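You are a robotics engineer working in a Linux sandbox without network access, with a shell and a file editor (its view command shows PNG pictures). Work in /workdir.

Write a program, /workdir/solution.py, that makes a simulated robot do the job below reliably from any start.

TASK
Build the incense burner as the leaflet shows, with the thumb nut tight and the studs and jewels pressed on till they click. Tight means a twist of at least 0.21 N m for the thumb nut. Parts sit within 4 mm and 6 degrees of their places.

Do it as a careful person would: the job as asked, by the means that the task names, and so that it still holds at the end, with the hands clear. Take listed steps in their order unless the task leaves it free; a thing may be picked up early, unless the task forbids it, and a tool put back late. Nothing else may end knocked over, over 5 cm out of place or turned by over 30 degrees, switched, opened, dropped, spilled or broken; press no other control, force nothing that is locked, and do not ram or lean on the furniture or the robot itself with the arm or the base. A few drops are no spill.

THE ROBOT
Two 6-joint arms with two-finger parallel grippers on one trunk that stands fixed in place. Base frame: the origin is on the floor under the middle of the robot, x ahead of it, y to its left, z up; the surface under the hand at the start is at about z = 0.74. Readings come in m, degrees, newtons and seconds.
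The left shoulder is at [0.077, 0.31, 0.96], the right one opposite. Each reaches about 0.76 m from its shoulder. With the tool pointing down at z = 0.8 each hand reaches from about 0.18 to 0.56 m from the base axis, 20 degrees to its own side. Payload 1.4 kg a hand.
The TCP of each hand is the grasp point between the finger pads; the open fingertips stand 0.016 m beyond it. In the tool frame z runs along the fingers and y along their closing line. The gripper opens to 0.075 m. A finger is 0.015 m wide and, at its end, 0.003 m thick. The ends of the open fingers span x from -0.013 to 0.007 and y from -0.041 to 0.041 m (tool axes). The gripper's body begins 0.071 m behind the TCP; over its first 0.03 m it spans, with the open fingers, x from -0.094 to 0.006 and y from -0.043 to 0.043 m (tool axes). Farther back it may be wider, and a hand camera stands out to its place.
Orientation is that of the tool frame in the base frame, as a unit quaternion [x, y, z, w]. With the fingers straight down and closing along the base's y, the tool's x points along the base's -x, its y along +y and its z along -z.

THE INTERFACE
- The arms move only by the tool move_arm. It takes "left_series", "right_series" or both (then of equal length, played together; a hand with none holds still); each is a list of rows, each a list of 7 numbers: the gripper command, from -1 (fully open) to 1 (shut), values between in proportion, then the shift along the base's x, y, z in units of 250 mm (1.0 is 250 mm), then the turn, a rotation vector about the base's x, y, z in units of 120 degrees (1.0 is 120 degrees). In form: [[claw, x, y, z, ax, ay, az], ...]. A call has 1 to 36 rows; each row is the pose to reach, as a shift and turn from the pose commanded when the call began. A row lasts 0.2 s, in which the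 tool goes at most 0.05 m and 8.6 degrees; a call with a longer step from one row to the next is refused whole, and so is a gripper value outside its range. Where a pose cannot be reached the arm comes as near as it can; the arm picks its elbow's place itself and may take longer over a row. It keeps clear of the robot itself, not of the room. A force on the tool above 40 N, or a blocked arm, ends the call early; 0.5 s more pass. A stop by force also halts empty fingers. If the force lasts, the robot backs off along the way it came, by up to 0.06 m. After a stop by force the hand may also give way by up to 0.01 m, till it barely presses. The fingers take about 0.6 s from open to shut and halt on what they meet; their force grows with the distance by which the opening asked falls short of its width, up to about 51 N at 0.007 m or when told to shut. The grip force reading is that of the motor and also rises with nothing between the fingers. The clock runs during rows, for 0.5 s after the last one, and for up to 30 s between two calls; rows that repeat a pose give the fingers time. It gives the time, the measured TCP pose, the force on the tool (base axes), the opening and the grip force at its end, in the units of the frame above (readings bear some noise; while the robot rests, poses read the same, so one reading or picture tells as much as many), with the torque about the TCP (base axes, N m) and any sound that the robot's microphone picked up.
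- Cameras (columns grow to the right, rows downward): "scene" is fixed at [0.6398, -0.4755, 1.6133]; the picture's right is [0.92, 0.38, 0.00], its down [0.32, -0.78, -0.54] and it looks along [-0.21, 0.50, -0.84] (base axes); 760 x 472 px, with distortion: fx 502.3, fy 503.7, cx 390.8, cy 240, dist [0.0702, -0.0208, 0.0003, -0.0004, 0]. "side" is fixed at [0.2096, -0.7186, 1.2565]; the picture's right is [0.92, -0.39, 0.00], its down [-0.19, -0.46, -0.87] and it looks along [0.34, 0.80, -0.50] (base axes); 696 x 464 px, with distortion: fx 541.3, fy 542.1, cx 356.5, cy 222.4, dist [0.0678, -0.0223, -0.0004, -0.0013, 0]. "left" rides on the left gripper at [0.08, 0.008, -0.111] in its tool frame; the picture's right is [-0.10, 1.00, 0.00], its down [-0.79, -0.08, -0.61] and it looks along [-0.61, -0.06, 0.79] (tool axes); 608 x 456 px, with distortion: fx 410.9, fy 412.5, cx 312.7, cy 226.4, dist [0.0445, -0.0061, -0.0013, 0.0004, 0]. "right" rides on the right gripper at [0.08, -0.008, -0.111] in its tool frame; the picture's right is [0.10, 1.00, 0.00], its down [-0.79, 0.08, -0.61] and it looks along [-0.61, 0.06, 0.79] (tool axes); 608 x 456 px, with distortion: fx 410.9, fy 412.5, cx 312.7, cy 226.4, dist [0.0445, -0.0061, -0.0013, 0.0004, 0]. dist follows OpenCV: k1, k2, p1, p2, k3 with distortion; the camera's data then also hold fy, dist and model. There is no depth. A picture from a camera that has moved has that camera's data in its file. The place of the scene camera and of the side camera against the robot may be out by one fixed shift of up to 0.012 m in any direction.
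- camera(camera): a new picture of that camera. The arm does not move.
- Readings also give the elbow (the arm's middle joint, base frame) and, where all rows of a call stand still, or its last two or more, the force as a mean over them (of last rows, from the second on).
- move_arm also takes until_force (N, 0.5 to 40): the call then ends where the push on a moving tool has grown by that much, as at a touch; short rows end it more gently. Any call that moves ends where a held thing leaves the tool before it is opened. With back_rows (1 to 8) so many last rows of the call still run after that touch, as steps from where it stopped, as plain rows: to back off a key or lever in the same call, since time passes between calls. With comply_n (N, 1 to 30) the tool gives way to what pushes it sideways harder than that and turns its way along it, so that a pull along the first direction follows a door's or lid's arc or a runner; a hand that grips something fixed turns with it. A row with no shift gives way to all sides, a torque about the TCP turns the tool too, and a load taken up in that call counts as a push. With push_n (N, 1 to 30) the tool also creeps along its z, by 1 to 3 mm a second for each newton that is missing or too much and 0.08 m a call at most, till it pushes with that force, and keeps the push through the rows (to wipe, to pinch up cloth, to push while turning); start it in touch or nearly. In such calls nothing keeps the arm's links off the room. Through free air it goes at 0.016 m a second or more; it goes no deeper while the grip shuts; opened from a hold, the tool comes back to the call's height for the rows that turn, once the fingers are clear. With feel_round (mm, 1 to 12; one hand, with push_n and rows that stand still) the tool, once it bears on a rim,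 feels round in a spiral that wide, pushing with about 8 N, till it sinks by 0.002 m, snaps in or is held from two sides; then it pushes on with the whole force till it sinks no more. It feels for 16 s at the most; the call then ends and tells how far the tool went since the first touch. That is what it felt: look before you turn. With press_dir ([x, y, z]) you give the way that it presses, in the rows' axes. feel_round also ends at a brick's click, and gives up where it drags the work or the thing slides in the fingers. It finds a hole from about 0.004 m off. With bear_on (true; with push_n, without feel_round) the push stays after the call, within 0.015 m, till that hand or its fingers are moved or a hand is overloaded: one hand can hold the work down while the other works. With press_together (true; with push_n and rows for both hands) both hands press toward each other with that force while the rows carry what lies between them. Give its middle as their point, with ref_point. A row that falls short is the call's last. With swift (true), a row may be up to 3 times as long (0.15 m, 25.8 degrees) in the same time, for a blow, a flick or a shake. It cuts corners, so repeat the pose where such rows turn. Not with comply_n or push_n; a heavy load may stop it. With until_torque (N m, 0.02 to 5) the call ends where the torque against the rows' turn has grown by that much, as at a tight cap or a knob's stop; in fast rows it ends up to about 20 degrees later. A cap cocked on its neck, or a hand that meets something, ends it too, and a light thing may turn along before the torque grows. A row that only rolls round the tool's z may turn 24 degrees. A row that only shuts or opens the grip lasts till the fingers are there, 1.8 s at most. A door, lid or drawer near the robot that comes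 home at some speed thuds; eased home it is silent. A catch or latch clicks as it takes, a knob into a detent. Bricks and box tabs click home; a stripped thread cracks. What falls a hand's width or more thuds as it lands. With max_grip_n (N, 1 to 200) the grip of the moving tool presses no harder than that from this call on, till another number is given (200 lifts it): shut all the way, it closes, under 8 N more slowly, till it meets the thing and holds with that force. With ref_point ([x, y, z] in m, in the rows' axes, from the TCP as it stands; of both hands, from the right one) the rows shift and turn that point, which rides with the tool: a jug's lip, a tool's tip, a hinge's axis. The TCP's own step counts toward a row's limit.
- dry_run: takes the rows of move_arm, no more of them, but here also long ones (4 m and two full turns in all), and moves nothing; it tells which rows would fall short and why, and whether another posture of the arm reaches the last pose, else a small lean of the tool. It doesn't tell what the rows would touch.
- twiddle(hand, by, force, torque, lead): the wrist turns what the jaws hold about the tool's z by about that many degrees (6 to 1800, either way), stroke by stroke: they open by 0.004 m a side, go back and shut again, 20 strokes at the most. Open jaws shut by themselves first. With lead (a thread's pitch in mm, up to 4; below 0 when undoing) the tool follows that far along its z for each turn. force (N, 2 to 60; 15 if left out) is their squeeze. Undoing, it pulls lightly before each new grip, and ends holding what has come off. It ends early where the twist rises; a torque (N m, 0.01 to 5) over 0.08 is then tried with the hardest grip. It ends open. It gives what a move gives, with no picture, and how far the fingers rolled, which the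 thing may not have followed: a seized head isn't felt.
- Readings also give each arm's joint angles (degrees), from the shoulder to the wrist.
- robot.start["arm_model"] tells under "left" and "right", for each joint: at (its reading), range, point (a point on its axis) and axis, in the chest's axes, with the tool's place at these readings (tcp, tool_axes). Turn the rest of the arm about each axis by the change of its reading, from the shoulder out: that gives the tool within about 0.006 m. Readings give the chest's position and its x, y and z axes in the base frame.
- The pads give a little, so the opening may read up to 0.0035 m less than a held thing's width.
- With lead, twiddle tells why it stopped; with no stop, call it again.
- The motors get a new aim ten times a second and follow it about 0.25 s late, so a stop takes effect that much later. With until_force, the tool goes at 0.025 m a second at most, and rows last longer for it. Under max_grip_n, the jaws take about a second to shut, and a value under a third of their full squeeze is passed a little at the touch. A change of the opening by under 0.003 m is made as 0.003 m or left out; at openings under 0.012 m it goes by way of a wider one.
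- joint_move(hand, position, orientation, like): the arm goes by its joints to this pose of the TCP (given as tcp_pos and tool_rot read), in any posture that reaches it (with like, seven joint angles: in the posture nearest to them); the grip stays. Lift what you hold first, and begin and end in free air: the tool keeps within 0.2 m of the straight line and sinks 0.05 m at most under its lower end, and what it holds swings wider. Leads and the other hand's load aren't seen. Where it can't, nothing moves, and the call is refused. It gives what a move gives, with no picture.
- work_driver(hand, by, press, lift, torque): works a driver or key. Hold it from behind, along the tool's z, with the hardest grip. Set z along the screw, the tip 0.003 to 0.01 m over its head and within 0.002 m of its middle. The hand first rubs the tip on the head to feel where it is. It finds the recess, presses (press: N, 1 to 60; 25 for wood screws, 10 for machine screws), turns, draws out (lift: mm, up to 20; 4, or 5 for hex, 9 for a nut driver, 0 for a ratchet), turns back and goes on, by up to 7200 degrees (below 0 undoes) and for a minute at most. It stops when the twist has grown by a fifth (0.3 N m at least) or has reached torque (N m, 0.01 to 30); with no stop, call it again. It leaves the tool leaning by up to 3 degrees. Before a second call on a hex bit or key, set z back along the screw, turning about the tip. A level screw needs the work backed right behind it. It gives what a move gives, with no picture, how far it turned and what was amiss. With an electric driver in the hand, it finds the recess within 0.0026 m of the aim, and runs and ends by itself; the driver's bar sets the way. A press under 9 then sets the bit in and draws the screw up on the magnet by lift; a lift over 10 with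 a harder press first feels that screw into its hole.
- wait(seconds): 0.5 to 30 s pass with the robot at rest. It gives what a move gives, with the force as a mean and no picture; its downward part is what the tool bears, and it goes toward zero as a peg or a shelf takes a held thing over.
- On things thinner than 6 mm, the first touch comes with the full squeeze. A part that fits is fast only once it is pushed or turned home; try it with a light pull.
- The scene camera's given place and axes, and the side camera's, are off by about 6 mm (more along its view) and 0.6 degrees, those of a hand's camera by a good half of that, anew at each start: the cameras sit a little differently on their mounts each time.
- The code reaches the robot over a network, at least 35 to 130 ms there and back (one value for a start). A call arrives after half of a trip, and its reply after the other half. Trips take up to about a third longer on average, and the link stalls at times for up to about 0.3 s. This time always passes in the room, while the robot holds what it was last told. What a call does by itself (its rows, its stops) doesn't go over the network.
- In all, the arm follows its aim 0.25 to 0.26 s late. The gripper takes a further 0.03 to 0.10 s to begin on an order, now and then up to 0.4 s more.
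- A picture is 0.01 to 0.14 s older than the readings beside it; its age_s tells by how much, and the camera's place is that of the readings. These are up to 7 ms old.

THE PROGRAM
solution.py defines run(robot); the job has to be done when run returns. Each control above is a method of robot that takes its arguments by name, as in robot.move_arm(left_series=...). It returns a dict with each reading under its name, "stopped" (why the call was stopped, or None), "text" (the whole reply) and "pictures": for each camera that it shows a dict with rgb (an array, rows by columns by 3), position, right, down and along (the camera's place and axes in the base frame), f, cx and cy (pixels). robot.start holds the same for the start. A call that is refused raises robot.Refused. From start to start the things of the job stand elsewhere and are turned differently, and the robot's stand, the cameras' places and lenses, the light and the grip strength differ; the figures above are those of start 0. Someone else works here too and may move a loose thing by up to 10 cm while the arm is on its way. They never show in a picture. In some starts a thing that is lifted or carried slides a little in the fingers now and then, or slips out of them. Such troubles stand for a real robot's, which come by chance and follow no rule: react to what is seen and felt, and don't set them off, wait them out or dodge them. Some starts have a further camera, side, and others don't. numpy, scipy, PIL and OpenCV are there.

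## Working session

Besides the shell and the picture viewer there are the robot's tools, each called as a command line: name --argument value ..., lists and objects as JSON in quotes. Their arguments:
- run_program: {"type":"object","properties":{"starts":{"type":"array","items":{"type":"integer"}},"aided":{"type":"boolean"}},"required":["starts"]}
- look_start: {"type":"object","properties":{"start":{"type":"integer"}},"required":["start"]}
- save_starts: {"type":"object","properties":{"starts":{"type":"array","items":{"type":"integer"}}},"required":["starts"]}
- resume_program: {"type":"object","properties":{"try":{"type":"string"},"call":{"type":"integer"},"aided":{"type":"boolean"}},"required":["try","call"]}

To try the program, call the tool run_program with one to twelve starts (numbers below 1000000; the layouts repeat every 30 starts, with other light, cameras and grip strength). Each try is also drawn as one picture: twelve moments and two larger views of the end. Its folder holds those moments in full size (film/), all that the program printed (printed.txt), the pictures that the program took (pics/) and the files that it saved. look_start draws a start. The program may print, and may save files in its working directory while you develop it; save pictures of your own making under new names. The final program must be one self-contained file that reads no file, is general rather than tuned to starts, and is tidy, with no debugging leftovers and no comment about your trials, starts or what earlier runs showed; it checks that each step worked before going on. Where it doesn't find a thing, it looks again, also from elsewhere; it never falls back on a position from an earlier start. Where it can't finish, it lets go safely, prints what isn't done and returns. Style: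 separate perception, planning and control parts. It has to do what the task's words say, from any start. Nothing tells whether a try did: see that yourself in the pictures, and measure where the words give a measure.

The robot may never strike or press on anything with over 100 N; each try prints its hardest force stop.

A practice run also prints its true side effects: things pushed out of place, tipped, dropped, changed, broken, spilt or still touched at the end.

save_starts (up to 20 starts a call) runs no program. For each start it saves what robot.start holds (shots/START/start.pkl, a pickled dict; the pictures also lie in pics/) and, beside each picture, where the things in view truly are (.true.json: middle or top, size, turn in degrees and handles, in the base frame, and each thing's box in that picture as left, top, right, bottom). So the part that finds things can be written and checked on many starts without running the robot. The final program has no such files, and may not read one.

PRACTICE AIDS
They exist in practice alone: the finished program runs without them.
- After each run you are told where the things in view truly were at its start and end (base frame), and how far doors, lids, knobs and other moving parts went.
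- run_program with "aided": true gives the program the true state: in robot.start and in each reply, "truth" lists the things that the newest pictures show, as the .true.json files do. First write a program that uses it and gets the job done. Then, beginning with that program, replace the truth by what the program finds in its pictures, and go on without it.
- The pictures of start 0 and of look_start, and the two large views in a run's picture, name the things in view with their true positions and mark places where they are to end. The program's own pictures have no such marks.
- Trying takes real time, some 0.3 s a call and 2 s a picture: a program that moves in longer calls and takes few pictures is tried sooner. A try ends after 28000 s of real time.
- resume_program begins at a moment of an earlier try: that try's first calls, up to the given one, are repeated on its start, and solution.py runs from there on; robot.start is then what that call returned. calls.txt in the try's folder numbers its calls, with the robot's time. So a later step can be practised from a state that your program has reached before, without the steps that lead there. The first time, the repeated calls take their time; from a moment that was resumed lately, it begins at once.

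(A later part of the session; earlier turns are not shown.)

```bash
cd /workdir; cat src/n_job.py; cat src/c_parts.py
```

```text
# =============================================================================
# The job
# =============================================================================

ROD_TOP, THREAD_TOP = 143.5, 164


class Step:
    """A line of the leaflet: parts of one kind go to these places on another part. Lengths are millimetres."""

    def __init__(self, name, base, places, rise, gate, play, force=0, fitting=Fitting):
        self.name, self.base, self.places, self.fitting = name, base, places, fitting
        self.measures = rise * MM, gate * MM, play * MM, force

    def guides(self, world):
        """What a part has to be in line with: the part that it goes on and, if it lies loose there, the foot too."""
        return world.named(self.base) + [world.foot] * (self.fitting is Placing)

    def seats(self, world):
        base = world.named(self.base)[0]
        to_middle = np.mean([(guide.pose - base.pose)[:2, 3] for guide in self.guides(world)], 0) @ base.pose[:2, :2]
        return [Seat(self.name, base, shift(*to_middle) @ place, *self.measures) for place in self.places]


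def on_rod(name, height, top=ROD_TOP, force=0, fitting=Fitting):
    return Step(name, 'foot', [at_mm(0, 0, height)], THREAD_TOP + 14 - height, top - height, 0.5, force, fitting)


CAPITAL, NUT = on_rod('capital', 119.7, ROD_TOP, 22), on_rod('nut', 151.7, THREAD_TOP, 22, ScrewFitting)
LEAFLET = [
    Step('stud', 'foot', [q @ STUD_SEAT for q in QUARTERS], 25, 9.9, 0.3, 32, StudFitting),
    Step('jewel', 'foot', [q @ JEWEL_SEAT for q in QUARTERS], 22, 6.4, 0.3, 32, JewelFitting),
    on_rod('band', 44), on_rod('bead', 54), on_rod('band', 86), on_rod('neck', 96), CAPITAL,
    on_rod('washer', 145.7, THREAD_TOP), NUT,
    Step('body', 'capital', [at_mm(0, 0, 10)], 50, 16, 1.2),
    Step('liner', 'body', [at_mm(0, 0, 56.3)], 58, 8, 5.5, fitting=Placing),
    Step('grate', 'liner', [at_mm(0, 0, 3.6)], 55, 25, 3.6, fitting=Placing),
    Step('lid', 'liner', [at_mm(0, 0, 30)], 29, 6.1, 2.5, fitting=Placing),
]


class Job:
    MOVES_PER_CHORE, MOVES_PER_SEARCH = 30, 5
    MOST_REWORKS = 4
    MOST_ASIDE, MOST_ASKEW = 2.3 * MM, math.radians(2.7)

    def __init__(self, robot):
        self.skills = Skills(robot)
        self.world, self.planner = self.skills.world, self.skills.planner
        self.site, self.nut_tight, self.reworks = None, False, collections.Counter()
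        self.latest, self.hemmed_in, self.doubted = None, set(), set()

    def picks(self, thing):
        return [pick for pick in self.planner.picks(thing) if pick.side in self.skills.free_sides()]

    def bring(self, side, seats):
        """Gets a held part into a hand that reaches one of the seats; gives that hand, the seat and the setting."""
        skills, planner = self.skills, self.planner
        load = skills.loads[side]
        setting = cheapest(planner.setting(load.thing, side, load.grasp, seat).then(0, seat=seat) for seat in seats)
        if setting:
            return setting.then(0, side=side)
        meeting = cheapest(planner.meeting(load.thing, side, load.grasp, seat) for seat in seats[:4] if load.tries < 5)
        if not meeting:
            return Option()
        skills.pass_over(side, meeting)
        load = skills.loads[OTHER[side]]
        return cheapest(planner.setting(load.thing, OTHER[side], load.grasp, seat).then(0, seat=seat, side=OTHER[side])
                        for seat in seats)

    def put_aside(self, side, seats=()):
        load, planner = self.skills.loads[side], self.planner
        keep_clear = [] if self.site is None else [Thing(self.world.foot.shape, self.site)]
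        if load.thing is self.world.foot:
            spots = [self.site[:3, 3] * [1, 1, 0]]
            seats = seats or planner.table_seats(load.thing, spots)[:1]
        else:
            spots = planner.free_spots(load.thing, [side], keep_clear)
        setting = self.bring(side, seats) or self.bring(side, planner.table_seats(load.thing, spots))
        if not setting:
            stop = planner.makeshift(load.thing, side, load.grasp, spots)
            setting = stop and self.bring(side, [stop.seat])
            self.world.fallen.add(load.thing.name)
        if not setting:
            raise Setback(f'there is no room to put the {load.thing.name} down')
        self.skills.lay_down(setting.side, setting)

    def move(self, option, what):
        if not option:
            raise Setback(f'the {what} cannot be taken')
        self.skills.pick(option.side, option.thing, option.grasp)
        if option.seat.base is None:
            self.put_aside(option.side, [option.seat])

    def clear_away(self, thing, *keep_clear):
        planner, picks = self.planner, self.picks(thing)
        spots = planner.free_spots(thing, [cheapest(picks).side], keep_clear, 3) if picks else []
        option = cheapest(planner.carry(picks, seat) for seat in planner.table_seats(thing, spots))
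        if not option:
            self.hemmed_in.add(thing)
        self.move(option, thing.name)

    def make_room(self, thing):
        """Moves away whatever lies nearest to a part that no hand gets at."""
        self.hemmed_in.add(thing)
        gaps = {other: norm((other.middle - thing.middle)[:2]) - other.shape.size for other in self.world.things
                if other.parent is None and other.name in GRASPS and other not in self.hemmed_in}
        if min(gaps.values(), default=math.inf) > 0.15:
            raise Setback(f'no hand gets at the {thing.name}')
        nearest = min(gaps, key=gaps.get)
        if nearest is self.world.foot:
            self.place_foot()
        else:
            self.clear_away(nearest, Thing(nearest.shape, nearest.pose), Thing(self.world.foot.shape, shift(*thing.middle)))

    def place_foot(self, spins=None):
        """Stands the foot where both arms can work on it, once the parts that lie there are out of the way."""
        planner, foot = self.planner, self.world.foot
        self.skills.take_stock()
        site = planner.site(foot, self.hemmed_in)
        if not site:
            self.hemmed_in.clear()
            raise Setback('there is no room for the foot')
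        self.site = site.pose
        for thing in site.in_the_way:
            self.clear_away(thing, Thing(foot.shape, site.pose))
        if norm((foot.pose - site.pose)[:3, 3]) > 0.05:
            self.skills.scan_at(site.pose[:3, 3] + UP * HOVER)
        if not planner.is_clear(foot, site.pose):
            raise Setback('the place for the foot is not clear')
        seat = Seat('foot', None, foot.shape.alike(site.pose, foot.pose), 2 * HOVER, spins=spins)
        self.move(planner.carry(self.picks(foot), seat), 'foot')

    def turn_foot(self, seats):
        foot = self.world.foot
        standing, spins = foot.local, []
        for spin in QUARTERS[1:]:
            foot.local = standing @ spin
            spins += [spin] if any(map(self.planner.reaches, seats)) else []
        foot.local = standing
        self.place_foot(spins)

    def fetch(self, name, seats):
        """Takes up a part; where no way is found, or the ways keep failing, looks anew and then makes room."""
        planner = self.planner
        things = [thing for thing in self.world.named(name) if self.world.is_loose(thing)]
        if not things:
            return self.skills.search(name, seats if name in self.world.fallen else ())
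        thing, picks = min(((thing, self.picks(thing)) for thing in things), key=lambda entry: cheapest(entry[1]).cost)
        option = cheapest(planner.straight(picks, seat) for seat in seats)
        if option.cost > 2 * STRAINED:
            option = cheapest([option, planner.relay(thing, picks, seats[0]).then(-STRAINED / 2)])
        option = option or planner.righting(thing, picks).then(0, seat=seats[0])
        if option and planner.unrest * planner.random.random() < 2.8:
            return self.move(option, name)
        self.doubted ^= {name}
        if name not in self.doubted:
            return self.make_room(thing)
        self.skills.lose(thing)
        return self.skills.search(name)

    def advance(self, step, seats):
        """Makes the next move toward filling one of the seats."""
        skills, self.latest = self.skills, step
        for side, load in list(skills.loads.items()):
            if load.thing.name != step.name or load.tries >= step.fitting.TRIES_PER_GRIP:
                self.put_aside(side)
        if self.site is None or (step.base == 'foot' and norm((self.world.foot.pose - self.site)[:3, 3]) > 0.03):
            self.place_foot()
        handy = list(filter(self.planner.reaches, seats))
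        if not handy and len(step.places) > 1:
            return self.turn_foot(seats)
        if not skills.loads:
            self.fetch(step.name, handy or seats)
        for side in list(skills.loads):
            setting = self.bring(side, handy or seats)
            if not setting:
                return self.put_aside(side)
            step.fitting(skills, setting.side, setting.seat, setting).run()
        return None

    def occupant(self, seat):
        return next((thing for thing in self.world.named(seat.name)
                     if thing.parent is seat.base and norm(seat.error(thing)[:3]) < 15 * MM), None)

    def unclicked(self):
        return [thing for step in LEAFLET if issubclass(step.fitting, PressFitting) for thing in self.world.named(step.name)
                if thing.parent is self.world.foot and thing not in self.world.clicked]

    def may_rework(self, thing):
        return not self.skills.loads and self.reworks[thing] < self.MOST_REWORKS

    def rework(self, kind, seat):
        self.reworks[self.occupant(seat)] += 1
        kind(self.skills, self.occupant(seat), seat).run()

    def tighten(self, seat):
        Tightening(self.skills, self.occupant(seat), seat).run()
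        self.nut_tight = True

    def sits_amiss(self, thing, step, seat):
        error = seat.error(thing)
        aside = max(norm((thing.pose - guide.pose)[:2, 3]) for guide in step.guides(self.world))
        return (max(aside, abs(error[2])) > self.MOST_ASIDE * (1 + 0.1 * self.reworks[thing])
                or norm(error[3:]) > self.MOST_ASKEW)

    def chores(self):
        """Yields what is still to be done, in the leaflet's order: words for it, a method and its arguments."""
        for step in LEAFLET:
            seats = step.seats(self.world)
            for seat, thing in zip(seats, map(self.occupant, seats)):
                if thing is not None and self.may_rework(thing):
                    if thing in self.unclicked():
                        yield f'press a {step.name} home', self.rework, (Pressing, seat)
                    elif step is self.latest and step.base != 'foot' and self.sits_amiss(thing, step, seat):
                        yield f'set the {step.name} right', self.rework, (Lifting, seat)
            empty = [seat for seat in seats if self.occupant(seat) is None]
            if empty:
                yield f'fit {len(empty)} more {step.name}', self.advance, (step, empty)
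            if step is NUT:
                if not self.nut_tight:
                    yield 'tighten the nut', self.tighten, seats
                seat, = CAPITAL.seats(self.world)
                capital = self.occupant(seat)
                if (abs(seat.error(capital)[5]) > self.MOST_ASKEW and self.world.riders(capital) == [capital]
                        and self.may_rework(capital)):
                    yield 'square up the capital', self.rework, (Squaring, seat)

    def build(self):
        """Works through the chores; after a setback it clears up and goes about the chore another way."""
        moves, setbacks, trouble = collections.Counter(), collections.Counter(), 'it takes too many moves'
        for words in iter(lambda: next(self.chores(), [None])[0], None):
            if moves[words] >= self.MOVES_PER_CHORE:
                raise Setback(f'could not {words}: {trouble}')
            self.planner.unrest = min(0.1 * moves[words] + 0.4 * setbacks[words], 4.0)
            moves[words] += 1
            try:
                self.skills.recover()
                for _, method, arguments in itertools.islice(self.chores(), 1):
                    method(*arguments)
            except Exception as setback:  # a computation that fails is one more setback
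                moves[words] += self.MOVES_PER_SEARCH * isinstance(setback, Missing)
                setbacks[words] += 1
                trouble = setback

    def withdraw(self):
        """Puts down whatever is still held, and takes the hands clear of the work."""
        for _ in range(5):
            try:
                self.skills.recover()
                for side in list(self.skills.loads):
                    self.put_aside(side)
                for side in SIDES:
                    self.skills.park(side)
                return
            except Setback:
                self.planner.unrest += 0.4


def run(robot):
    job = Job(robot)
    try:
        job.skills.survey()
        job.build()
        print('The incense burner is built.', *(f'One {thing.name} has not clicked.' for thing in job.unclicked()))
    except Setback as setback:
        print(f'The incense burner is not finished from this step of the leaflet on: {setback}.')
    job.withdraw()
STUD_SEAT = at_mm(58, 58, 19.7)
JEWEL_SEAT = at_mm(33.4, 0, 30.7) @ turn_y(37)
WINDOW = at_mm(38, 0, 50) @ turn_y(96.3)


def body_rim(inset):
    corners = [(43.5, inset - 43.5, 99.7), (43.5, -33, 99.7), (42.4, -22, 89.6)]
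    line = np.array(corners + [(x, -y, z) for x, y, z in corners[::-1]]) - [inset, 0, 0]
    return line * MM, UP


SHAPES = {shape.name: shape for shape in [
    Shape('foot', [Solid('square', WOOD, [(0, 0), (72, 0), (72, 7), (70, 7), (70, 19.7), (47.7, 19.7), (16, 44), (0, 44)]),
                   rod('square', GREY, 5.9, 44, 143.5), rod('round', GREY, 2.9, 143.5, 164),
                   rod('round', BRASS, 2.2, 0, 5.7, pose=JEWEL_SEAT, fourfold=True)],
          [(circle(2.6, STUD_SEAT), UP)], period=90, coloured=(-1, 40 * MM)),
    Shape('stud', [Solid('round', BRASS, [(0, -9.85), (1.2, -9.85), (2.17, -8.85), (2.17, 0), (0, 0)], crisp=False),
                   Solid('round', BRASS, [(0, 0), (6.9, 0), (6.9, 7.5), (0.3, 11.8), (0, 11.8)])]),
    Shape('jewel', [rod('round', BRASS, 8, 0, 8),
                    Solid('round', RED, [(0, 8), (7.1, 8), (3.9, 12), (0, 12)], crisp=False)]),
    Shape('band', [bored(BRASS, 9, [(14, 0), (18.8, 1.3), (18.8, 8.7), (14, 10)])]),
    Shape('bead', [bored(CREAM, 8.9, [(11.3, 0), (17.5, 3.3), (21.7, 8), (23.8, 12.5), (23.8, 19.5), (21.7, 24),
                                      (17.5, 28.7), (11.3, 32)], 0.4)]),
    Shape('neck', [bored(WOOD, 8.9, [(13, 0), (13, 8), (27.7, 14.7), (27.7, 24)])]),
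    Shape('capital', [Solid('square', WOOD, [(6.5, 0), (41.7, 0), (42, 10), (23.4, 10), (23.5, 26), (6.5, 26)])],
          period=90),
    Shape('washer', [bored(GREY, 3.4, [(12.9, 0), (12.9, 6)])], coloured=(5 * MM, 1)),
    Shape('nut', [Solid('round', GREY, [(3.2, 0), (8.9, 0), (8.9, 6.2), (14.4, 6.2), (14.4, 14.6), (3.2, 14.6)])],
          coloured=(14 * MM, 1)),
    Shape('body', [Solid('square', CREAM, [(24.6, 0), (32.3, 0), (42.4, 89.6), (34.7, 89.6)]),
                   rod('square', CREAM, 3, 89.6, 99, pose=at_mm(39.5, 37, 0), stretch=2, fourfold=True, outlined=False)],
          [body_rim(0), body_rim(7.7), (circle(10.8, WINDOW), WINDOW[:3, 2])], period=90, edges_below=88 * MM),
    Shape('liner', [Solid('square', BRASS, [(0, 0), (25.4, 0), (29.2, 36), (28.2, 36), (24.6, 1.5), (0, 1.5)]),
                    rod('square', BRASS, 7.4, 35, 36, pose=at_mm(36.6, 0, 0), stretch=7.8, fourfold=True)], period=90),
    Shape('grate', [rod('round', GREY, 21, 0, 1.5), rod('round', GREY, 4, 1.5, 9, outlined=False),
                    rod('round', GREY, 6.3, 9, 21)]),
    Shape('lid', [Solid('square', BRASS, [(0, 0), (25.5, 0), (25.5, 6.1), (30.5, 6.1), (30.5, 8.9), (7.9, 30), (0, 30)]),
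                  Solid('round', BRASS, [(0, 30), (5, 30), (5, 35.7), (8.7, 36.6), (8.7, 47), (0.5, 52.8), (0, 52.8)])],
          period=90),
    Shape('strip', [rod('square', CREAM, 15, 0, 12, stretch=65)], period=180),
]}
COUNTS = {name: {'stud': 4, 'jewel': 4, 'band': 2}.get(name, 1) for name in SHAPES}
```

```bash
cd /workdir; cat src/l_skills.py; grep -n "USUAL_TILTS\|def tilt_off\|def resting" src/*.py
```

```text
# =============================================================================
# Control: looking, picking, passing and laying down
# =============================================================================

# Postures of the left arm from which its camera sees its half of the table; the right arm's are their mirror images.
SURVEY_POSTURES = np.array([(-10, -15, 118, 77, 0, 0), (-23, -7, 111, 60, 0, 52), (0, 11, 92, 77, 0, 0),
                            (3, 23, 76, 66, 0, -27), (7, 2, 103, 60, 0, -53), (-8, 20, 81, 79, 0, -83),
                            (-36, 2, 102, 75, 0, -81)], float)


def by_stud_head(thing, grasp):
    return thing.name == 'stud' and grasp.width > 6 * MM


class Load:
    """What a hand holds, how, and at which reading of its gap."""

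    def __init__(self, thing, grasp, gap):
        self.thing, self.gap, self.planned = thing, gap, grasp
        self.tries = self.stalls = 0

    @property
    def grasp(self):
        grasp = self.planned.spun(np.eye(4))
        grasp.tool = inverse(self.thing.local)
        return grasp


class Skills:
    def __init__(self, robot):
        self.world = World()
        self.arms = Arms(robot, self.world)
        self.planner = Planner(self.world, Room(self.world))
        self.loads = {}
        self.ways_out = {}  # for a hand that is at work: the way it came, from what posture, and with what gap
        self.foot_astray = False

    def free_sides(self):
        return [side for side in SIDES if side not in self.loads]

    def go(self, side, joints):
        route = plan_route(self.planner.obstacles(side, other_joints=None), joints)
        if route is None:
            raise Setback(f'there is no clear way for the {side} arm')
        self.arms.follow(side, route)

    def go_to(self, side, pose):
        self.go(side, self.arms.joints_for(side, pose))

    def park(self, side):
        if joint_distance(self.world.hands[side].joints, PARKED) > 0.04:
            self.go(side, PARKED)

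    def come_to(self, side, tool, lift, gap):
        """Goes to where the straight way to a pose begins."""
        start = self.arms.joints_for(side, moved(tool, lift))
        self.go(side, start)
        self.ways_out[side] = unit(lift), start, gap

    def back_off(self, side):
        arms, hand, (away, start, gap) = self.arms, self.world.hands[side], self.ways_out[side]
        if arms.push[side].any():
            arms.bear(side, np.zeros(3))
        if side not in self.loads and arms.gap_asked[side] != gap:
            arms.relax(side)
            arms.set_gap(side, gap)
        height = (hand.pose_at(start) - hand.pose)[:3, 3] @ away
        if height > 5 * MM:
            straight = hand.joints_for(moved(hand.pose, away * height))
            arms.glide(side, tool_pose(side, start if straight is None else straight), 2 + int(height / 0.015))
        del self.ways_out[side]

    def survey(self):
        world, arms = self.world, self.arms
        shots = {name: arms.picture(name, data) for name, data in arms.robot.start['pictures'].items()}
        for side in SIDES:
            first = shots.pop(side)
            arms.gap_asked[side] = 35 * MM
            arms.follow(side, [PARKED])
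            second = arms.picture(side)
            world.add_camera(first, find_mount([(p, p.finger_gap) for p in (first, second)], first.mount))
            arms.set_gap(side, 5 * MM)
        for name, picture in shots.items():
            world.add_camera(picture)
        self.scan('scene')
        for side, sign in SIDES.items():
            for posture in SURVEY_POSTURES:
                arms.follow(side, [posture * [sign, 1, 1, 1, sign, sign]])
                self.scan(side)
            arms.follow(side, [PARKED])
        if not world.named('foot'):
            self.search('foot')
        world.foot = world.named('foot')[0]

    def scan(self, name):
        picture = self.arms.picture(name)
        self.world.detect(picture)
        self.world.map_table(picture)
        self.planner.room = Room(self.world)
        return picture

    def view(self, point, across=(0, 0, 0)):
        """Brings a free hand's camera near a point; gives that hand, or None."""
        option = self.planner.viewpoint(point, self.free_sides(), across)
        if not option:
            return None
        self.park(OTHER[option.side])
        self.arms.gap_asked[option.side] = FULL_GAP
        self.go_to(option.side, option.tool)
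        return option.side

    def scan_at(self, point):
        side = self.view(point)
        return side and self.scan(side)

    def search(self, name, seats=()):
        """Looks from where a part was last seen outward, until one more of its kind shows on the table or a seat."""
        world, known = self.world, set(self.world.attested(name))
        last = np.append(world.last_seen[name].middle[:2] if name in world.last_seen else [0.4, 0.0], TABLE_Z)
        points = [last + 0.08 * quarter[:3, 0] for quarter in QUARTERS] + list(world.cells[6::14, 4::18].reshape(-1, 3))
        points = [p for p in points if self.planner.room.holds(p[0] - 0.05, p[1], -0.1)]
        points.sort(key=lambda p: norm(p - last))
        for point in [last] + [seat.pose[:3, 3] for seat in seats] + points:
            picture = self.scan_at(point + UP * SHAPES[name].high[2])
            if len(known) == COUNTS[name] or not known.issuperset(world.attested(name)):
                return
            if picture and seats and world.track_foot(picture) and any(world.shows_on(picture, seat) for seat in seats):
                return
        world.fallen.add(name)
        raise Missing(f'no further {name} is to be seen')

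    def take_stock(self):
        """Looks for every part whose place is not known."""
        for name in GRASPS:
            if len(self.world.attested(name)) < COUNTS[name]:
                with contextlib.suppress(Missing):
                    self.search(name)

    def inspect(self, side, thing):
        """Makes sure that a part which was let go on the work is there, if need be from other sides."""
        for attempt in range(3):
            if side is not None and self.world.track(self.confirm_foot(side), thing):
                return
            self.planner.unrest += attempt
            side = self.view(thing.middle) if attempt < 2 else None
        self.world.fallen.add(thing.name)
        self.lose(thing)
        raise Setback(f'the {thing.name} is not on its seat')

    def look(self, side, *things):
        picture = self.arms.picture(side)
        return [self.world.track(picture, thing) for thing in things]

    def lose(self, thing):
        if thing in self.world.attested(thing.name):
            self.world.last_seen[thing.name] = thing
        self.world.lay(thing, thing.pose, 5, 5)
        if thing is self.world.foot:
            self.foot_astray = True
        else:
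            for each in self.world.riders(thing):
                self.world.forget(each)

    def has_slipped(self, side):
        gap = self.loads[side].gap
        return abs(self.world.hands[side].gap - gap) > min(0.6 * gap, 5 * MM)

    def book_slip(self, side):
        thing = self.loads.pop(side).thing
        self.world.fallen.add(thing.name)
        self.lose(thing)

    def find_foot(self):
        """Looks for the foot from above with each hand in turn, and with the fixed cameras."""
        world = self.world
        for side, turn in itertools.product(SIDES, (0, 25, -25)):
            self.park(OTHER[side])
            if side not in self.loads:
                self.arms.gap_asked[side] = 5 * MM if turn else FULL_GAP
            toward = np.clip(heading(world.foot.middle - arm_base(side)), -50, 50)
            self.go(side, PARKED + [toward, 0, 0, 0, 0, turn])
            if any(world.find_foot(self.arms.picture(name)) for name in [side] + world.fixed_cameras()):
                self.foot_astray = False
                return
        raise Setback('the foot is not to be seen')

    def confirm_foot(self, side):
        """Makes sure that the foot is where it should be, as far as this hand's camera or a fixed one can tell."""
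        world, picture = self.world, self.arms.picture(side)
        if world.track_foot(picture):
            return picture
        overviews = [self.arms.picture(name) for name in world.fixed_cameras()]
        telling = list(filter(world.track_foot, overviews))
        if side in self.loads and self.loads[side].thing.shape.size > 50 * MM:
            for overview in telling:
                world.track(overview, self.loads[side].thing)
        if telling:
            return picture
        if not any(map(world.find_foot, overviews)):
            glimpse = world.fit(picture, world.foot)
            if glimpse is None or glimpse.count < 40:
                return picture
            self.foot_astray = True
        raise Setback('the foot is not where it was')

    def confirm(self, side, thing):
        """Makes sure that a thing is where it should be; if not, books what the picture shows instead."""
        world = self.world
        if thing is world.foot:
            return self.confirm_foot(side)
        picture = self.arms.picture(side)
        if world.is_loose(thing):
            world.track(picture, world.foot)
        if world.track(picture, thing):
            return picture
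        if world.is_loose(thing):
            self.lose(thing)
            world.detect(picture)
        raise Setback(f'the {thing.name} is not where it was')

    def confirm_lie(self, side, thing):
        picture = self.confirm(side, thing)
        if self.world.is_loose(thing) and self.world.lies_otherwise(picture, thing):
            raise Setback(f'the {thing.name} lies another way round')

    def close_on(self, side, thing, grasp, lift):
        """Brings the open fingers round a thing and shuts them; if the gap is wrong, once more higher or lower."""
        world, arms, hand, away = self.world, self.arms, self.world.hands[side], unit(lift)
        loose = world.is_loose(thing)
        arms.set_gap(side, grasp.opened(14 * MM))
        self.come_to(side, thing.pose @ grasp.tool, lift, arms.gap_asked[side])
        self.confirm_lie(side, thing)
        if loose and not self.planner.can_take(thing, side, grasp):
            raise Setback(f'the {thing.name} cannot be taken as planned')
        arms.settle(side, moved(thing.pose @ grasp.tool, lift), away, 4 * MM, 10 * MM)
        arms.nudge(side, moved(thing.pose @ grasp.tool, away * 10 * MM))
        self.confirm(side, thing)
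        arms.settle(side, moved(thing.pose @ grasp.tool, away * 10 * MM), away, 3 * MM, 8 * MM)
        for _ in range(2):
            arms.settle(side, thing.pose @ grasp.tool, away, 1.8 * MM, 1 * MM)
            if norm((thing.pose @ grasp.tool - hand.pose)[:3, 3]) > 5 * MM:
                break
            arms.set_gap(side, FULL_GAP if grasp.inside else 0.0)
            excess = hand.gap - grasp.width
            if abs(excess) < 4 * MM and hand.gap > 1.2 * MM:
                return
            if not loose or grasp.inside:
                break
            self.open_up(side)
            thing.local = moved(thing.local, UP * math.copysign(2.5 * MM, excess))
        if loose:
            world.lay(thing, thing.pose, 4, 20)
            if is_tilted(thing.pose):
                world.fallen.add(thing.name)
        self.foot_astray |= thing is world.foot
        raise Setback(f'the {thing.name} is not in the fingers')

    def take(self, side, thing, grasp, lift):
        hand = self.world.hands[side]
        self.close_on(side, thing, grasp, lift)
        self.world.seize(thing, hand, grasp.tool)
        self.loads[side] = Load(thing, grasp, hand.gap)

    def pick(self, side, thing, grasp):
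        if by_stud_head(thing, grasp):  # this hand would look along the stud, where one lie is like another
            viewer = self.view(thing.middle, unit(thing.pose[:3, 2] * [1, 1, 0]))
            if viewer:
                self.confirm_lie(viewer, thing)
        self.park(OTHER[side])
        self.take(side, thing, grasp, along_pads(thing.pose @ grasp.tool, UP) * pick_rise(thing))
        self.look(side, thing)
        way_out, down = self.ways_out[side], self.world.hands[side].pose
        self.back_off(side)
        if not self.world.holds(self.arms.picture(side), thing):
            self.ways_out[side] = way_out
            self.book_slip(side)
            self.arms.nudge(side, down)
            raise Setback(f'the {thing.name} has not come along')

    def press(self, side, thing, seat):
        """Presses a part ever harder until it clicks, and then opens the fingers while they still bear on it."""
        arms = self.arms
        with contextlib.suppress(Setback):
            for force in np.linspace(14, seat.force, 5):
                if thing not in self.world.clicked:
                    arms.bear(side, seat.push(force), moved(arms.aim[side], -seat.away * MM))
        self.world.touched(side)
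        arms.bear(side, seat.push(4))
        if thing in self.world.clicked:
            self.open_up(side)

    def open_up(self, side):
        self.arms.set_gap(side, self.ways_out[side][2])

    def let_go(self, side, onto):
        self.world.belief.attach(self.loads.pop(side).thing, onto)

    def pass_over(self, side, meeting):
        load, taker = self.loads[side], OTHER[side]
        thing = load.thing
        self.go_to(side, meeting.giving)
        self.look(side, thing)
        load.tries += 1
        away = thing.pose[:3, :3] @ load.planned.away
        clear = self.arms.joints_for(side, moved(self.world.hands[side].pose, away * HOVER))
        self.take(taker, thing, meeting.grasp, thing.pose[:3, :3] @ meeting.grasp.away * HOVER)
        self.ways_out[side] = away, clear, load.planned.opened(6 * MM)
        del self.loads[side], self.ways_out[taker]
        self.back_off(side)
        self.look(taker, thing)
        self.park(side)

    def lay_down(self, side, setting):
        load = self.loads[side]
        self.park(OTHER[side])
        self.come_to(side, setting.tool, setting.lift, load.grasp.opened(10 * MM))
        goal = setting.tool @ load.thing.local
        for height in (4 * MM, -3 * MM, -3 * MM):
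            if (load.thing.pose - goal)[2, 3] > 1.5 * MM:
                self.look(side, load.thing)
                self.arms.glide(side, self.arms.aim_for(side, moved(goal @ load.grasp.tool, UP * height)), 4)
        if (load.thing.pose - goal)[2, 3] > (4 + 2 * load.stalls) * MM:
            load.stalls += 1
            raise Setback(f'the {load.thing.name} does not get down to the table')
        self.let_go(side, None)
        self.world.lay(load.thing, load.thing.pose, 3, 3)
        if by_stud_head(load.thing, load.planned):
            self.arms.slacken(side)
        self.back_off(side)
        self.confirm(side, load.thing)

    def recover(self):
        """After a setback: books what has slipped out of the fingers, and brings the hands into free air."""
        for side, load in list(self.loads.items()):
            if load.thing in self.world.clicked:
                self.let_go(side, self.world.foot)
            elif self.has_slipped(side):
                self.book_slip(side)
        for side in list(self.ways_out):
            self.back_off(side)
        if self.foot_astray:
            self.find_foot()


src/f_detect.py:19:USUAL_TILTS = {'stud': (145, 90)}
src/f_detect.py:25:def tilt_off(name, pose):
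src/f_detect.py:27:    return angle_between(pose[:3, 2], UP) - USUAL_TILTS.get(name, (0,))[0]
src/f_detect.py:42:def resting(shape, tilt, yaw):
src/h_world.py:185:        return USUAL_TILTS.get(name, (0,)) + (FALLEN_TILTS.get(name, ()) if name in self.fallen else ())
src/h_world.py:251:        tilt = min(USUAL_TILTS.get(shape.name, (0,)) + FALLEN_TILTS.get(shape.name, ()), key=lambda t: abs(t - tilt))
src/j_plans.py:283:        return [Seat(thing.name, None, moved(resting(thing.shape, USUAL_TILTS.get(thing.name, (0,))[0], yaw), spot), HOVER)
```

```bash
cd /workdir; sed -n 1,70p src/f_detect.py; sed -n 180,275p src/h_world.py; cat dev/t57.py
```

```text
# =============================================================================
# Perception: finding parts on the table
# =============================================================================

WORK_AREA = np.array([[0.14, -0.64], [0.84, 0.78]])

# Where each material lies in (log red/green, log blue/green), counted from the table's colour.
USUAL_TABLE_CHROMA = np.array([-0.22, 0.0])
MATERIAL_CHROMA = {
    TABLE: [(-0.2, 0.06), (0.03, 0.03), (0.02, -0.05), (-0.2, -0.15)],
    BRASS: [(0.12, -0.36), (0.22, -1.6), (1.0, -1.6), (0.52, -0.62), (0.3, -0.42)],
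    WOOD: [(0.36, -0.1), (0.58, -0.12), (0.8, -0.5), (0.68, -0.48), (0.5, -0.24)],
    CREAM: [(0.24, -0.16), (0.33, -0.16), (0.5, -0.48), (0.38, -0.46), (0.2, -0.27)],
    RED: [(0.75, 0.1), (2.4, 0.4), (2.4, -0.6), (0.95, -0.45)],
    GREY: [(0.14, 0.03), (0.3, 0.03), (0.3, -0.07), (0.14, -0.05)],
}

# How a part may lie: the angle of its axis from the vertical; the later ones only after a fall.
USUAL_TILTS = {'stud': (145, 90)}
FALLEN_TILTS = {'stud': (63,), 'jewel': (90, 128, 180), 'band': (90,), 'bead': (45, 90), 'neck': (45, 180),
                'capital': (40, 139, 180), 'nut': (40, 90, 180), 'body': (83.7, 180), 'liner': (62, 180),
                'grate': (127, 180), 'lid': (58, 119)}


def tilt_off(name, pose):
    """By how many degrees a part is tilted more than in its commonest lie."""
    return angle_between(pose[:3, 2], UP) - USUAL_TILTS.get(name, (0,))[0]


def _likeness_table():
    layers = []
    for corners in MATERIAL_CHROMA.values():
        outside = np.ones((300, 300), np.uint8)
        cv2.fillPoly(outside, [np.round((np.array(corners) + [0.5, 2.0]) * 100).astype(np.int32)], 0)
        layers.append(np.exp(-0.5 * (cv2.distanceTransform(outside, cv2.DIST_L2, 5) / 4.5) ** 2))
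    return np.stack(layers, -1)


LIKENESS = _likeness_table()


def resting(shape, tilt, yaw):
    """The pose of a part that lies on the table with its middle over the origin."""
    pose = turn_z(yaw) @ turn_y(tilt)
    middle = apply(pose, shape.centre)
    return moved(pose, [-middle[0], -middle[1], TABLE_Z - apply(pose, np.concatenate(shape.hulls))[:, 2].min()])


def is_tilted(pose):
    return abs(pose[2, 2]) < 0.98


def lying_spread(shape, pose, shift_mm, turn_deg):
    """Covariance of a part that lies on the table; the spin of an upright round part does not count."""
    spins = shape.period or is_tilted(pose)
    return np.diag(spread([shift_mm, shift_mm, 0.2], [0.15, 0.15, turn_deg if spins else 0.1]) ** 2)


class TableView:
    """What a picture shows of the table top, in terms of materials."""

    DIRECTIONS = np.array([[math.cos(a), math.sin(a)] for a in np.arange(12) * math.pi / 6])

    def __init__(self, picture, camera, blocked):
        self.picture, self.camera = picture, camera
        self.pixels = np.stack(np.meshgrid(np.arange(picture.width), np.arange(picture.height)), -1)
        self.rays = cv2.resize(picture.rays(self.pixels[::4, ::4] + 1.5), (picture.width, picture.height))
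        ground = self.ground(self.rays)
        self.open = picture.shows(apply(inverse(camera), ground)) & ~blocked
        self.within = ((ground[..., :2] > WORK_AREA[0]) & (ground[..., :2] < WORK_AREA[1])).all(-1)
                pixel = picture.project(np.array(centre))
                cv2.circle(blocked, (int(pixel[0]), int(pixel[1])), int(picture.focal[0] * radius / centre[2] + 3), 1, -1)
        return TableView(picture, camera, blocked > 0)

    def tilts(self, name):
        return USUAL_TILTS.get(name, (0,)) + (FALLEN_TILTS.get(name, ()) if name in self.fallen else ())

    def _examine(self, picture, view, shape, proposed, through):
        """Fits a proposal's outline, that of a tilted part in its likeliest lies; gives the score and the fit."""
        camera, found = self.cameras[picture.name], [(0.0, 0.0, None)]
        lies = view.likely_lies(shape, self.tilts(shape.name), through) if is_tilted(proposed) else [(1, proposed, through)]
        for rating, rest, ray in lies:
            trial = Thing(shape, moved(rest, view.places(shape, rest, ray)))
            self.belief.add(trial, lying_spread(shape, rest, 100, 15 if shape.size < 0.02 else 7))
            pose, covariance = self.belief.expect(trial, camera)
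            self.belief.remove(trial)
            information = np.linalg.inv(covariance + self.MODEL_ERROR)
            information[:3, :3] += (np.eye(3) - np.outer(ray, ray)) / (shape.radius / 9 + 1 * MM) ** 2
            others = [other for other in self.things if norm(other.middle - trial.middle) > 0.8 * other.shape.size + 0.01]
            fit = fit_outline(picture, self._outline_source(picture, shape, others), pose, np.linalg.inv(information), 2)
            score = view.score(shape, fit) * rating ** 2
            odds = 1.4 if shape.name not in self.fallen and abs(tilt_off(shape.name, rest)) < 5 else 1.0
            found.append((score * odds, score, fit))
        return max(found, key=lambda entry: entry[0])[1:]

    def lies_otherwise(self, picture, thing):
        """Whether a near picture shows a part lying another way round than was thought; if so, that is booked."""
        shape, tilted = thing.shape, is_tilted(thing.pose)
        if not tilted and 180 not in self.tilts(thing.name):
            return False
        view = self.table_view(picture)
        ray = unit(apply(inverse(view.camera) @ thing.pose, shape.bulk.mean(0)))
        rival = thing.pose if tilted else resting(shape, 180 * (thing.pose[2, 2] > 0), heading(thing.pose[:3, 0]))
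        (score, fit), present = self._examine(picture, view, shape, rival, ray), self.fit(picture, thing)
        if not fit or not present or angle_between((view.camera @ fit.pose)[:3, 2], thing.pose[:3, 2]) < 20:
            return False
        if tilted:
            better = score > max(self.LEAST_MERIT, 1.25 * view.score(shape, present))
        else:
            better = score > 0.2 and fit.merit > max(self.LEAST_MERIT, present.merit * present.count / fit.count)
        if better:
            self.lay(thing, view.camera @ fit.pose, 10, 20)
            self.accept(picture, thing, fit)
        return better

    def _enter(self, picture, shape, score, fit):
        """Books a recognised part, as a known one if one lies there."""
        camera = self.cameras[picture.name]
        pose, look = camera.pose @ fit.pose, picture.focal[0] * shape.radius / norm(fit.pose[:3, 3])
        for thing in self.candidates:
            if thing.shape is shape and self.is_loose(thing):
                expected, covariance = self.belief.expect(thing, camera)
                away = twist_between(expected, shape.alike(fit.pose, expected))
                if norm(away[:3]) < 3 * math.sqrt(np.trace(covariance[:3, :3])) + shape.radius + 5 * MM:
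                    break
        else:
            thing = self.belief.add(Thing(shape, pose), lying_spread(shape, pose, 50, 20))
            self.candidates.append(thing)
            away, covariance = np.zeros(6), 0
        agrees = away @ np.linalg.solve(covariance + np.diag(spread(1.5, 2) ** 2), away) < 25
        if not thing.evidence or (not agrees and look > 0.7 * thing.closest_look):
            self.lay(thing, pose, 50, 20)
            agrees = True
        if agrees:
            self.accept(picture, thing, fit)
        thing.evidence += score ** 3 * min(look, 25)
        thing.closest_look = max(thing.closest_look, look)

    def lay(self, thing, pose, shift_mm, turn_deg):
        """Takes a thing to lie on the table, in the resting pose that is nearest to `pose`."""
        shape, tilt = thing.shape, angle_between(pose[:3, 2], UP)
        tilt = min(USUAL_TILTS.get(shape.name, (0,)) + FALLEN_TILTS.get(shape.name, ()), key=lambda t: abs(t - tilt))
        rest = resting(shape, tilt, heading(pose[:3, 0] if tilt in (0, 180) else pose[:3, 2]))
        rest = shape.alike(moved(rest, apply(pose, shape.centre) * [1, 1, 0]), pose)
        self.belief.reset(thing, None, rest, lying_spread(shape, rest, shift_mm, turn_deg))

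    def seize(self, thing, hand, tool):
        """Takes a thing to be held: the pads centre it and square it up. `tool` is the grasp in its frame."""
        self.belief.attach(thing, hand)
        pad = shift(*PAD)
        squared = np.array([0, 1, 0, 1, 0, 1])
        error = twist_between(pad, thing.local @ tool @ pad) * squared
        pose = pad @ inverse(twisted(pad, error)) @ thing.local
        self.belief.loosen(thing, self.slack(thing, spread([0.4, 5, 0.4], [6, 1.2, 6])))
        to_pad = lever(PAD - thing.local[:3, 3])
        self.belief.observe(thing, hand, pose, to_pad.T @ np.diag(squared / spread(0.2, 1) ** 2) @ to_pad)

    def doubt_hold(self, thing):
        """Allows for a held thing lying nearer to its hand's camera, or farther from it, than was thought."""
        sight = np.append(unit((thing.local - self.cameras[thing.parent.side].local)[:3, 3]), np.zeros(3))
        give = self.slack(thing, spread([0.6, 0.1, 0.6], [0.5, 1.5, 0.5]))
        self.belief.loosen(thing, np.outer(sight, sight) * (2 * MM) ** 2 + give)

    @staticmethod
    def slack(thing, sigmas):
        """Covariance of a held thing that may shift and turn about the pads."""
import glob,sys,os,time
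PS=[sorted(glob.glob(os.path.abspath(a)))[0] for a in sys.argv[1:]];os.chdir('/tmp/mock/r')
for f in sorted(glob.glob('/workdir/src/*.py'))+['/workdir/dev/hooks.py']: exec(compile(open(f).read(),f,'exec'))
np.set_printoptions(precision=0,suppress=True)
def show(o): return f'{o.cost:.1f} {o.side} w{o.grasp.width/MM:.0f} seat {getattr(o,"seat",None) and o.seat.pose[:3,3]/MM}' if o else 'none'
for p in PS:
    job=restore(p)[0];w=job.world;P=job.planner;print(p[14:],P.unrest)
    seats=[s for s in LEAFLET[0].seats(w) if job.occupant(s) is None]
    for t in w.named('stud'):
        if not w.is_loose(t): continue
        t0=time.time();picks=job.picks(t);st=cheapest(P.straight(picks,s) for s in seats)
        print(' ',t.middle/MM,'tilt',round(angle_between(t.pose[:3,2],UP)),'dir',round(heading(t.pose[:3,2])),'pick',show(cheapest(picks)),'| straight',show(st),end='')
        if st.cost>12: print('| relay',show(P.relay(t,picks,seats[0])),'| right',show(P.righting(t,picks)),round(time.time()-t0),end='')
        print()
```

```bash
cd /workdir; cat dev/x10.py; ls runs | grep 056; grep "##" runs/054_start278/log.txt | cut -c1-150 | head -80
```

```text
def experiment(robot):
    job=Job(robot);S=job.skills;S.survey();P=job.planner;w=job.world;A=S.arms
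    GRASPS['stud']=RESCUE_GRASPS['stud'][::2];rng=np.random.default_rng(int(robot.start['left_tcp_pos'][1]*1e4)%1000)
    def truth(side,t):
        A.picture(side);c=[e for e in _S.get('truth',[]) if 'stud' in e['name'] and norm(np.array(e['centre'])-t.middle)<.045]
        if not c: return 'none'
        e=min(c,key=lambda e:norm(np.array(e['centre'])-t.middle));return '%d %d z%d t%d'%(*np.round(np.array(e['centre'])/MM),e['tilt'])
    for cycle in range(16):
        try:
            S.recover()
            for side in list(S.loads): job.put_aside(side)
            studs=sorted(filter(w.is_loose,w.named('stud')),key=lambda t:abs(abs(t.middle[1])-.3)+abs(t.middle[0]-.4)+.1*rng.random())
            lie=(90,145)[cycle%2];gentle=cycle//2%2;o=None
            for t in studs:
                picks=job.picks(t)
                if not picks: continue
                spots=P.free_spots(t,[cheapest(picks).side],wanted=1)
                seats=[Seat('stud',None,moved(resting(t.shape,lie,yaw),spots[0]),HOVER) for yaw in rng.uniform(0,360,4)]
                o=cheapest(P.carry(picks,s) for s in seats)
                if o.cost<9: break
            if not o or o.cost>=9: say('none');continue
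            side=o.side;was=angle_between(t.pose[:3,2],UP);S.pick(side,t,o.grasp);load=S.loads[side]
            st=P.setting(t,side,load.grasp,o.seat)
            if not st: say('no setting');continue
            S.come_to(side,st.tool,st.lift,load.grasp.opened(10*MM));goal=st.tool@t.local
            if gentle:
                S.look(side,t);A.settle(side,moved(goal@load.grasp.tool,UP*7*MM),UP,3*MM,2*MM)
                S.look(side,t);A.settle(side,moved(goal@load.grasp.tool,UP*2.5*MM),UP,3*MM,1*MM,3)
            else:
                for height in (4 * MM, -3 * MM, -3 * MM):
                    if (t.pose - goal)[2, 3] > 1.5 * MM:
                        S.look(side, t);A.glide(side, A.aim_for(side, moved(goal @ load.grasp.tool, UP * height)), 4)
            h=(t.pose-goal)[2,3]/MM;F=A.reply[side+'_force'][2];b=w.hands[side].balls();low=(b[:,2]-b[:,3]).min()/MM-740
            r=[truth(side,t)];S.let_go(side,None);w.lay(t,t.pose,3,3);A.slacken(side);r.append(truth(side,t))
            A.relax(side);A.set_gap(side,S.ways_out[side][2]);r.append(truth(side,t));S.back_off(side);r.append(truth(side,t))
            say('LAY %.0f->%d'%(was,lie),'gentle' if gentle else 'press ','toolx %.2f h %.1f finger %.1f F %.0f |'%(st.tool[2,0],h,low,F),' | '.join(r))
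            S.confirm(side,t)
        except Setback: pass
    job.withdraw()
056_start248
056_start257
056_start259
056_start260
056_start263
[37] ## survey [('neck', 7), ('stud', 7), ('liner', 7), ('foot', 6), ('jewel', 6), ('jewel', 6), ('capital', 6)] []
[37] ## move washer left cost 0.0 tilt 0 [350. 196. 743.] to [380. 460. 740.]
[47] ## lay washer left [380. 460. 758.] lie 0
[58] ## move foot left cost 0.1 tilt 15 [479.  87. 822.] to [380. 100. 740.]
[68] ## lay foot left [378. 100. 880.] lie 0
[77] ## move stud left cost 4.3 tilt 5 [ 350. -163.  749.] to [319.  44. 760.]
[81] ## SETBACK the stud lies another way round
[81] ## move stud right cost 4.7 tilt -15 [ 317. -254.  749.] to [435. 161. 760.]
[96] ## pass cost 3.3 [271. 195. 928.]
[114] ## fit stud left cost 0.5 tilt 31 [-15.  31. 118.   8. -23.  39.]
[165] ## DONE stud [-0.2  0.2  0.9 -0.   0.2  0. ] clicked cpu 60
[165] ## move stud left cost 7.3 tilt 30 [ 248. -146.  749.] to [320.  44. 760.]
[178] ## pass cost 4.9 [516. -81. 956.]
[195] ## fit stud right cost 0.2 tilt 34 [42. 45. 94.  8.  1.  2.]
[221] ## DONE stud [ 0.3 -0.1  0.5 -0.1 -0.   0. ] clicked cpu 70
[221] ## move stud right cost 6.2 tilt 0 [212.  24. 749.] to [ 399. -380.  750.]
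[241] ## lay stud right [ 406. -374.  759.] lie 145
[255] ## move stud right cost 5.8 tilt -15 [ 403. -384.  749.] to [318.  45. 759.]
[267] ## pass cost 3.4 [278. 155. 919.]
[283] ## fit stud left cost 0.7 tilt 29 [-20.  16. 140.   7. -24.  50.]
[321] ## DONE stud [ 0.1  0.4  0.7  0.1 -0.1  0. ] clicked cpu 89
[321] ## move stud left cost 10.0 tilt 0 [ 352. -163.  746.] to [319. 520. 750.]
[340] ## lay stud left [334. 516. 756.] lie 145
[355] ## SETBACK the stud is not where it was
[355] ## search stud
[450] ## SETBACK no further stud is to be seen
[450] ## search stud
[550] ## SETBACK no further stud is to be seen
[550] ## move stud left cost 9.9 tilt 20 [ 401. -265.  746.] to [318.  46. 760.]
[557] ## SETBACK the stud is not where it was
[557] ## search stud
[658] ## SETBACK no further stud is to be seen
[658] ## search stud
[755] ## SETBACK no further stud is to be seen
[755] ## search stud
[848] ## SETBACK no further stud is to be seen
[848] ## move foot right cost 11.6 tilt 30 [373.  55. 822.] to [380.  50. 740.]
[860] ## SETBACK the foot is not in the fingers
[889] ## SETBACK the foot is not to be seen
[915] ## SETBACK the foot is not to be seen
[941] ## SETBACK the foot is not to be seen
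[941] ## SETBACK could not fit 1 more stud: the foot is not to be seen
[941] ## GAVE UP
[967] ## SETBACK the foot is not to be seen
[993] ## SETBACK the foot is not to be seen
[1019] ## SETBACK the foot is not to be seen
[1045] ## SETBACK the foot is not to be seen
[1071] ## SETBACK the foot is not to be seen
```

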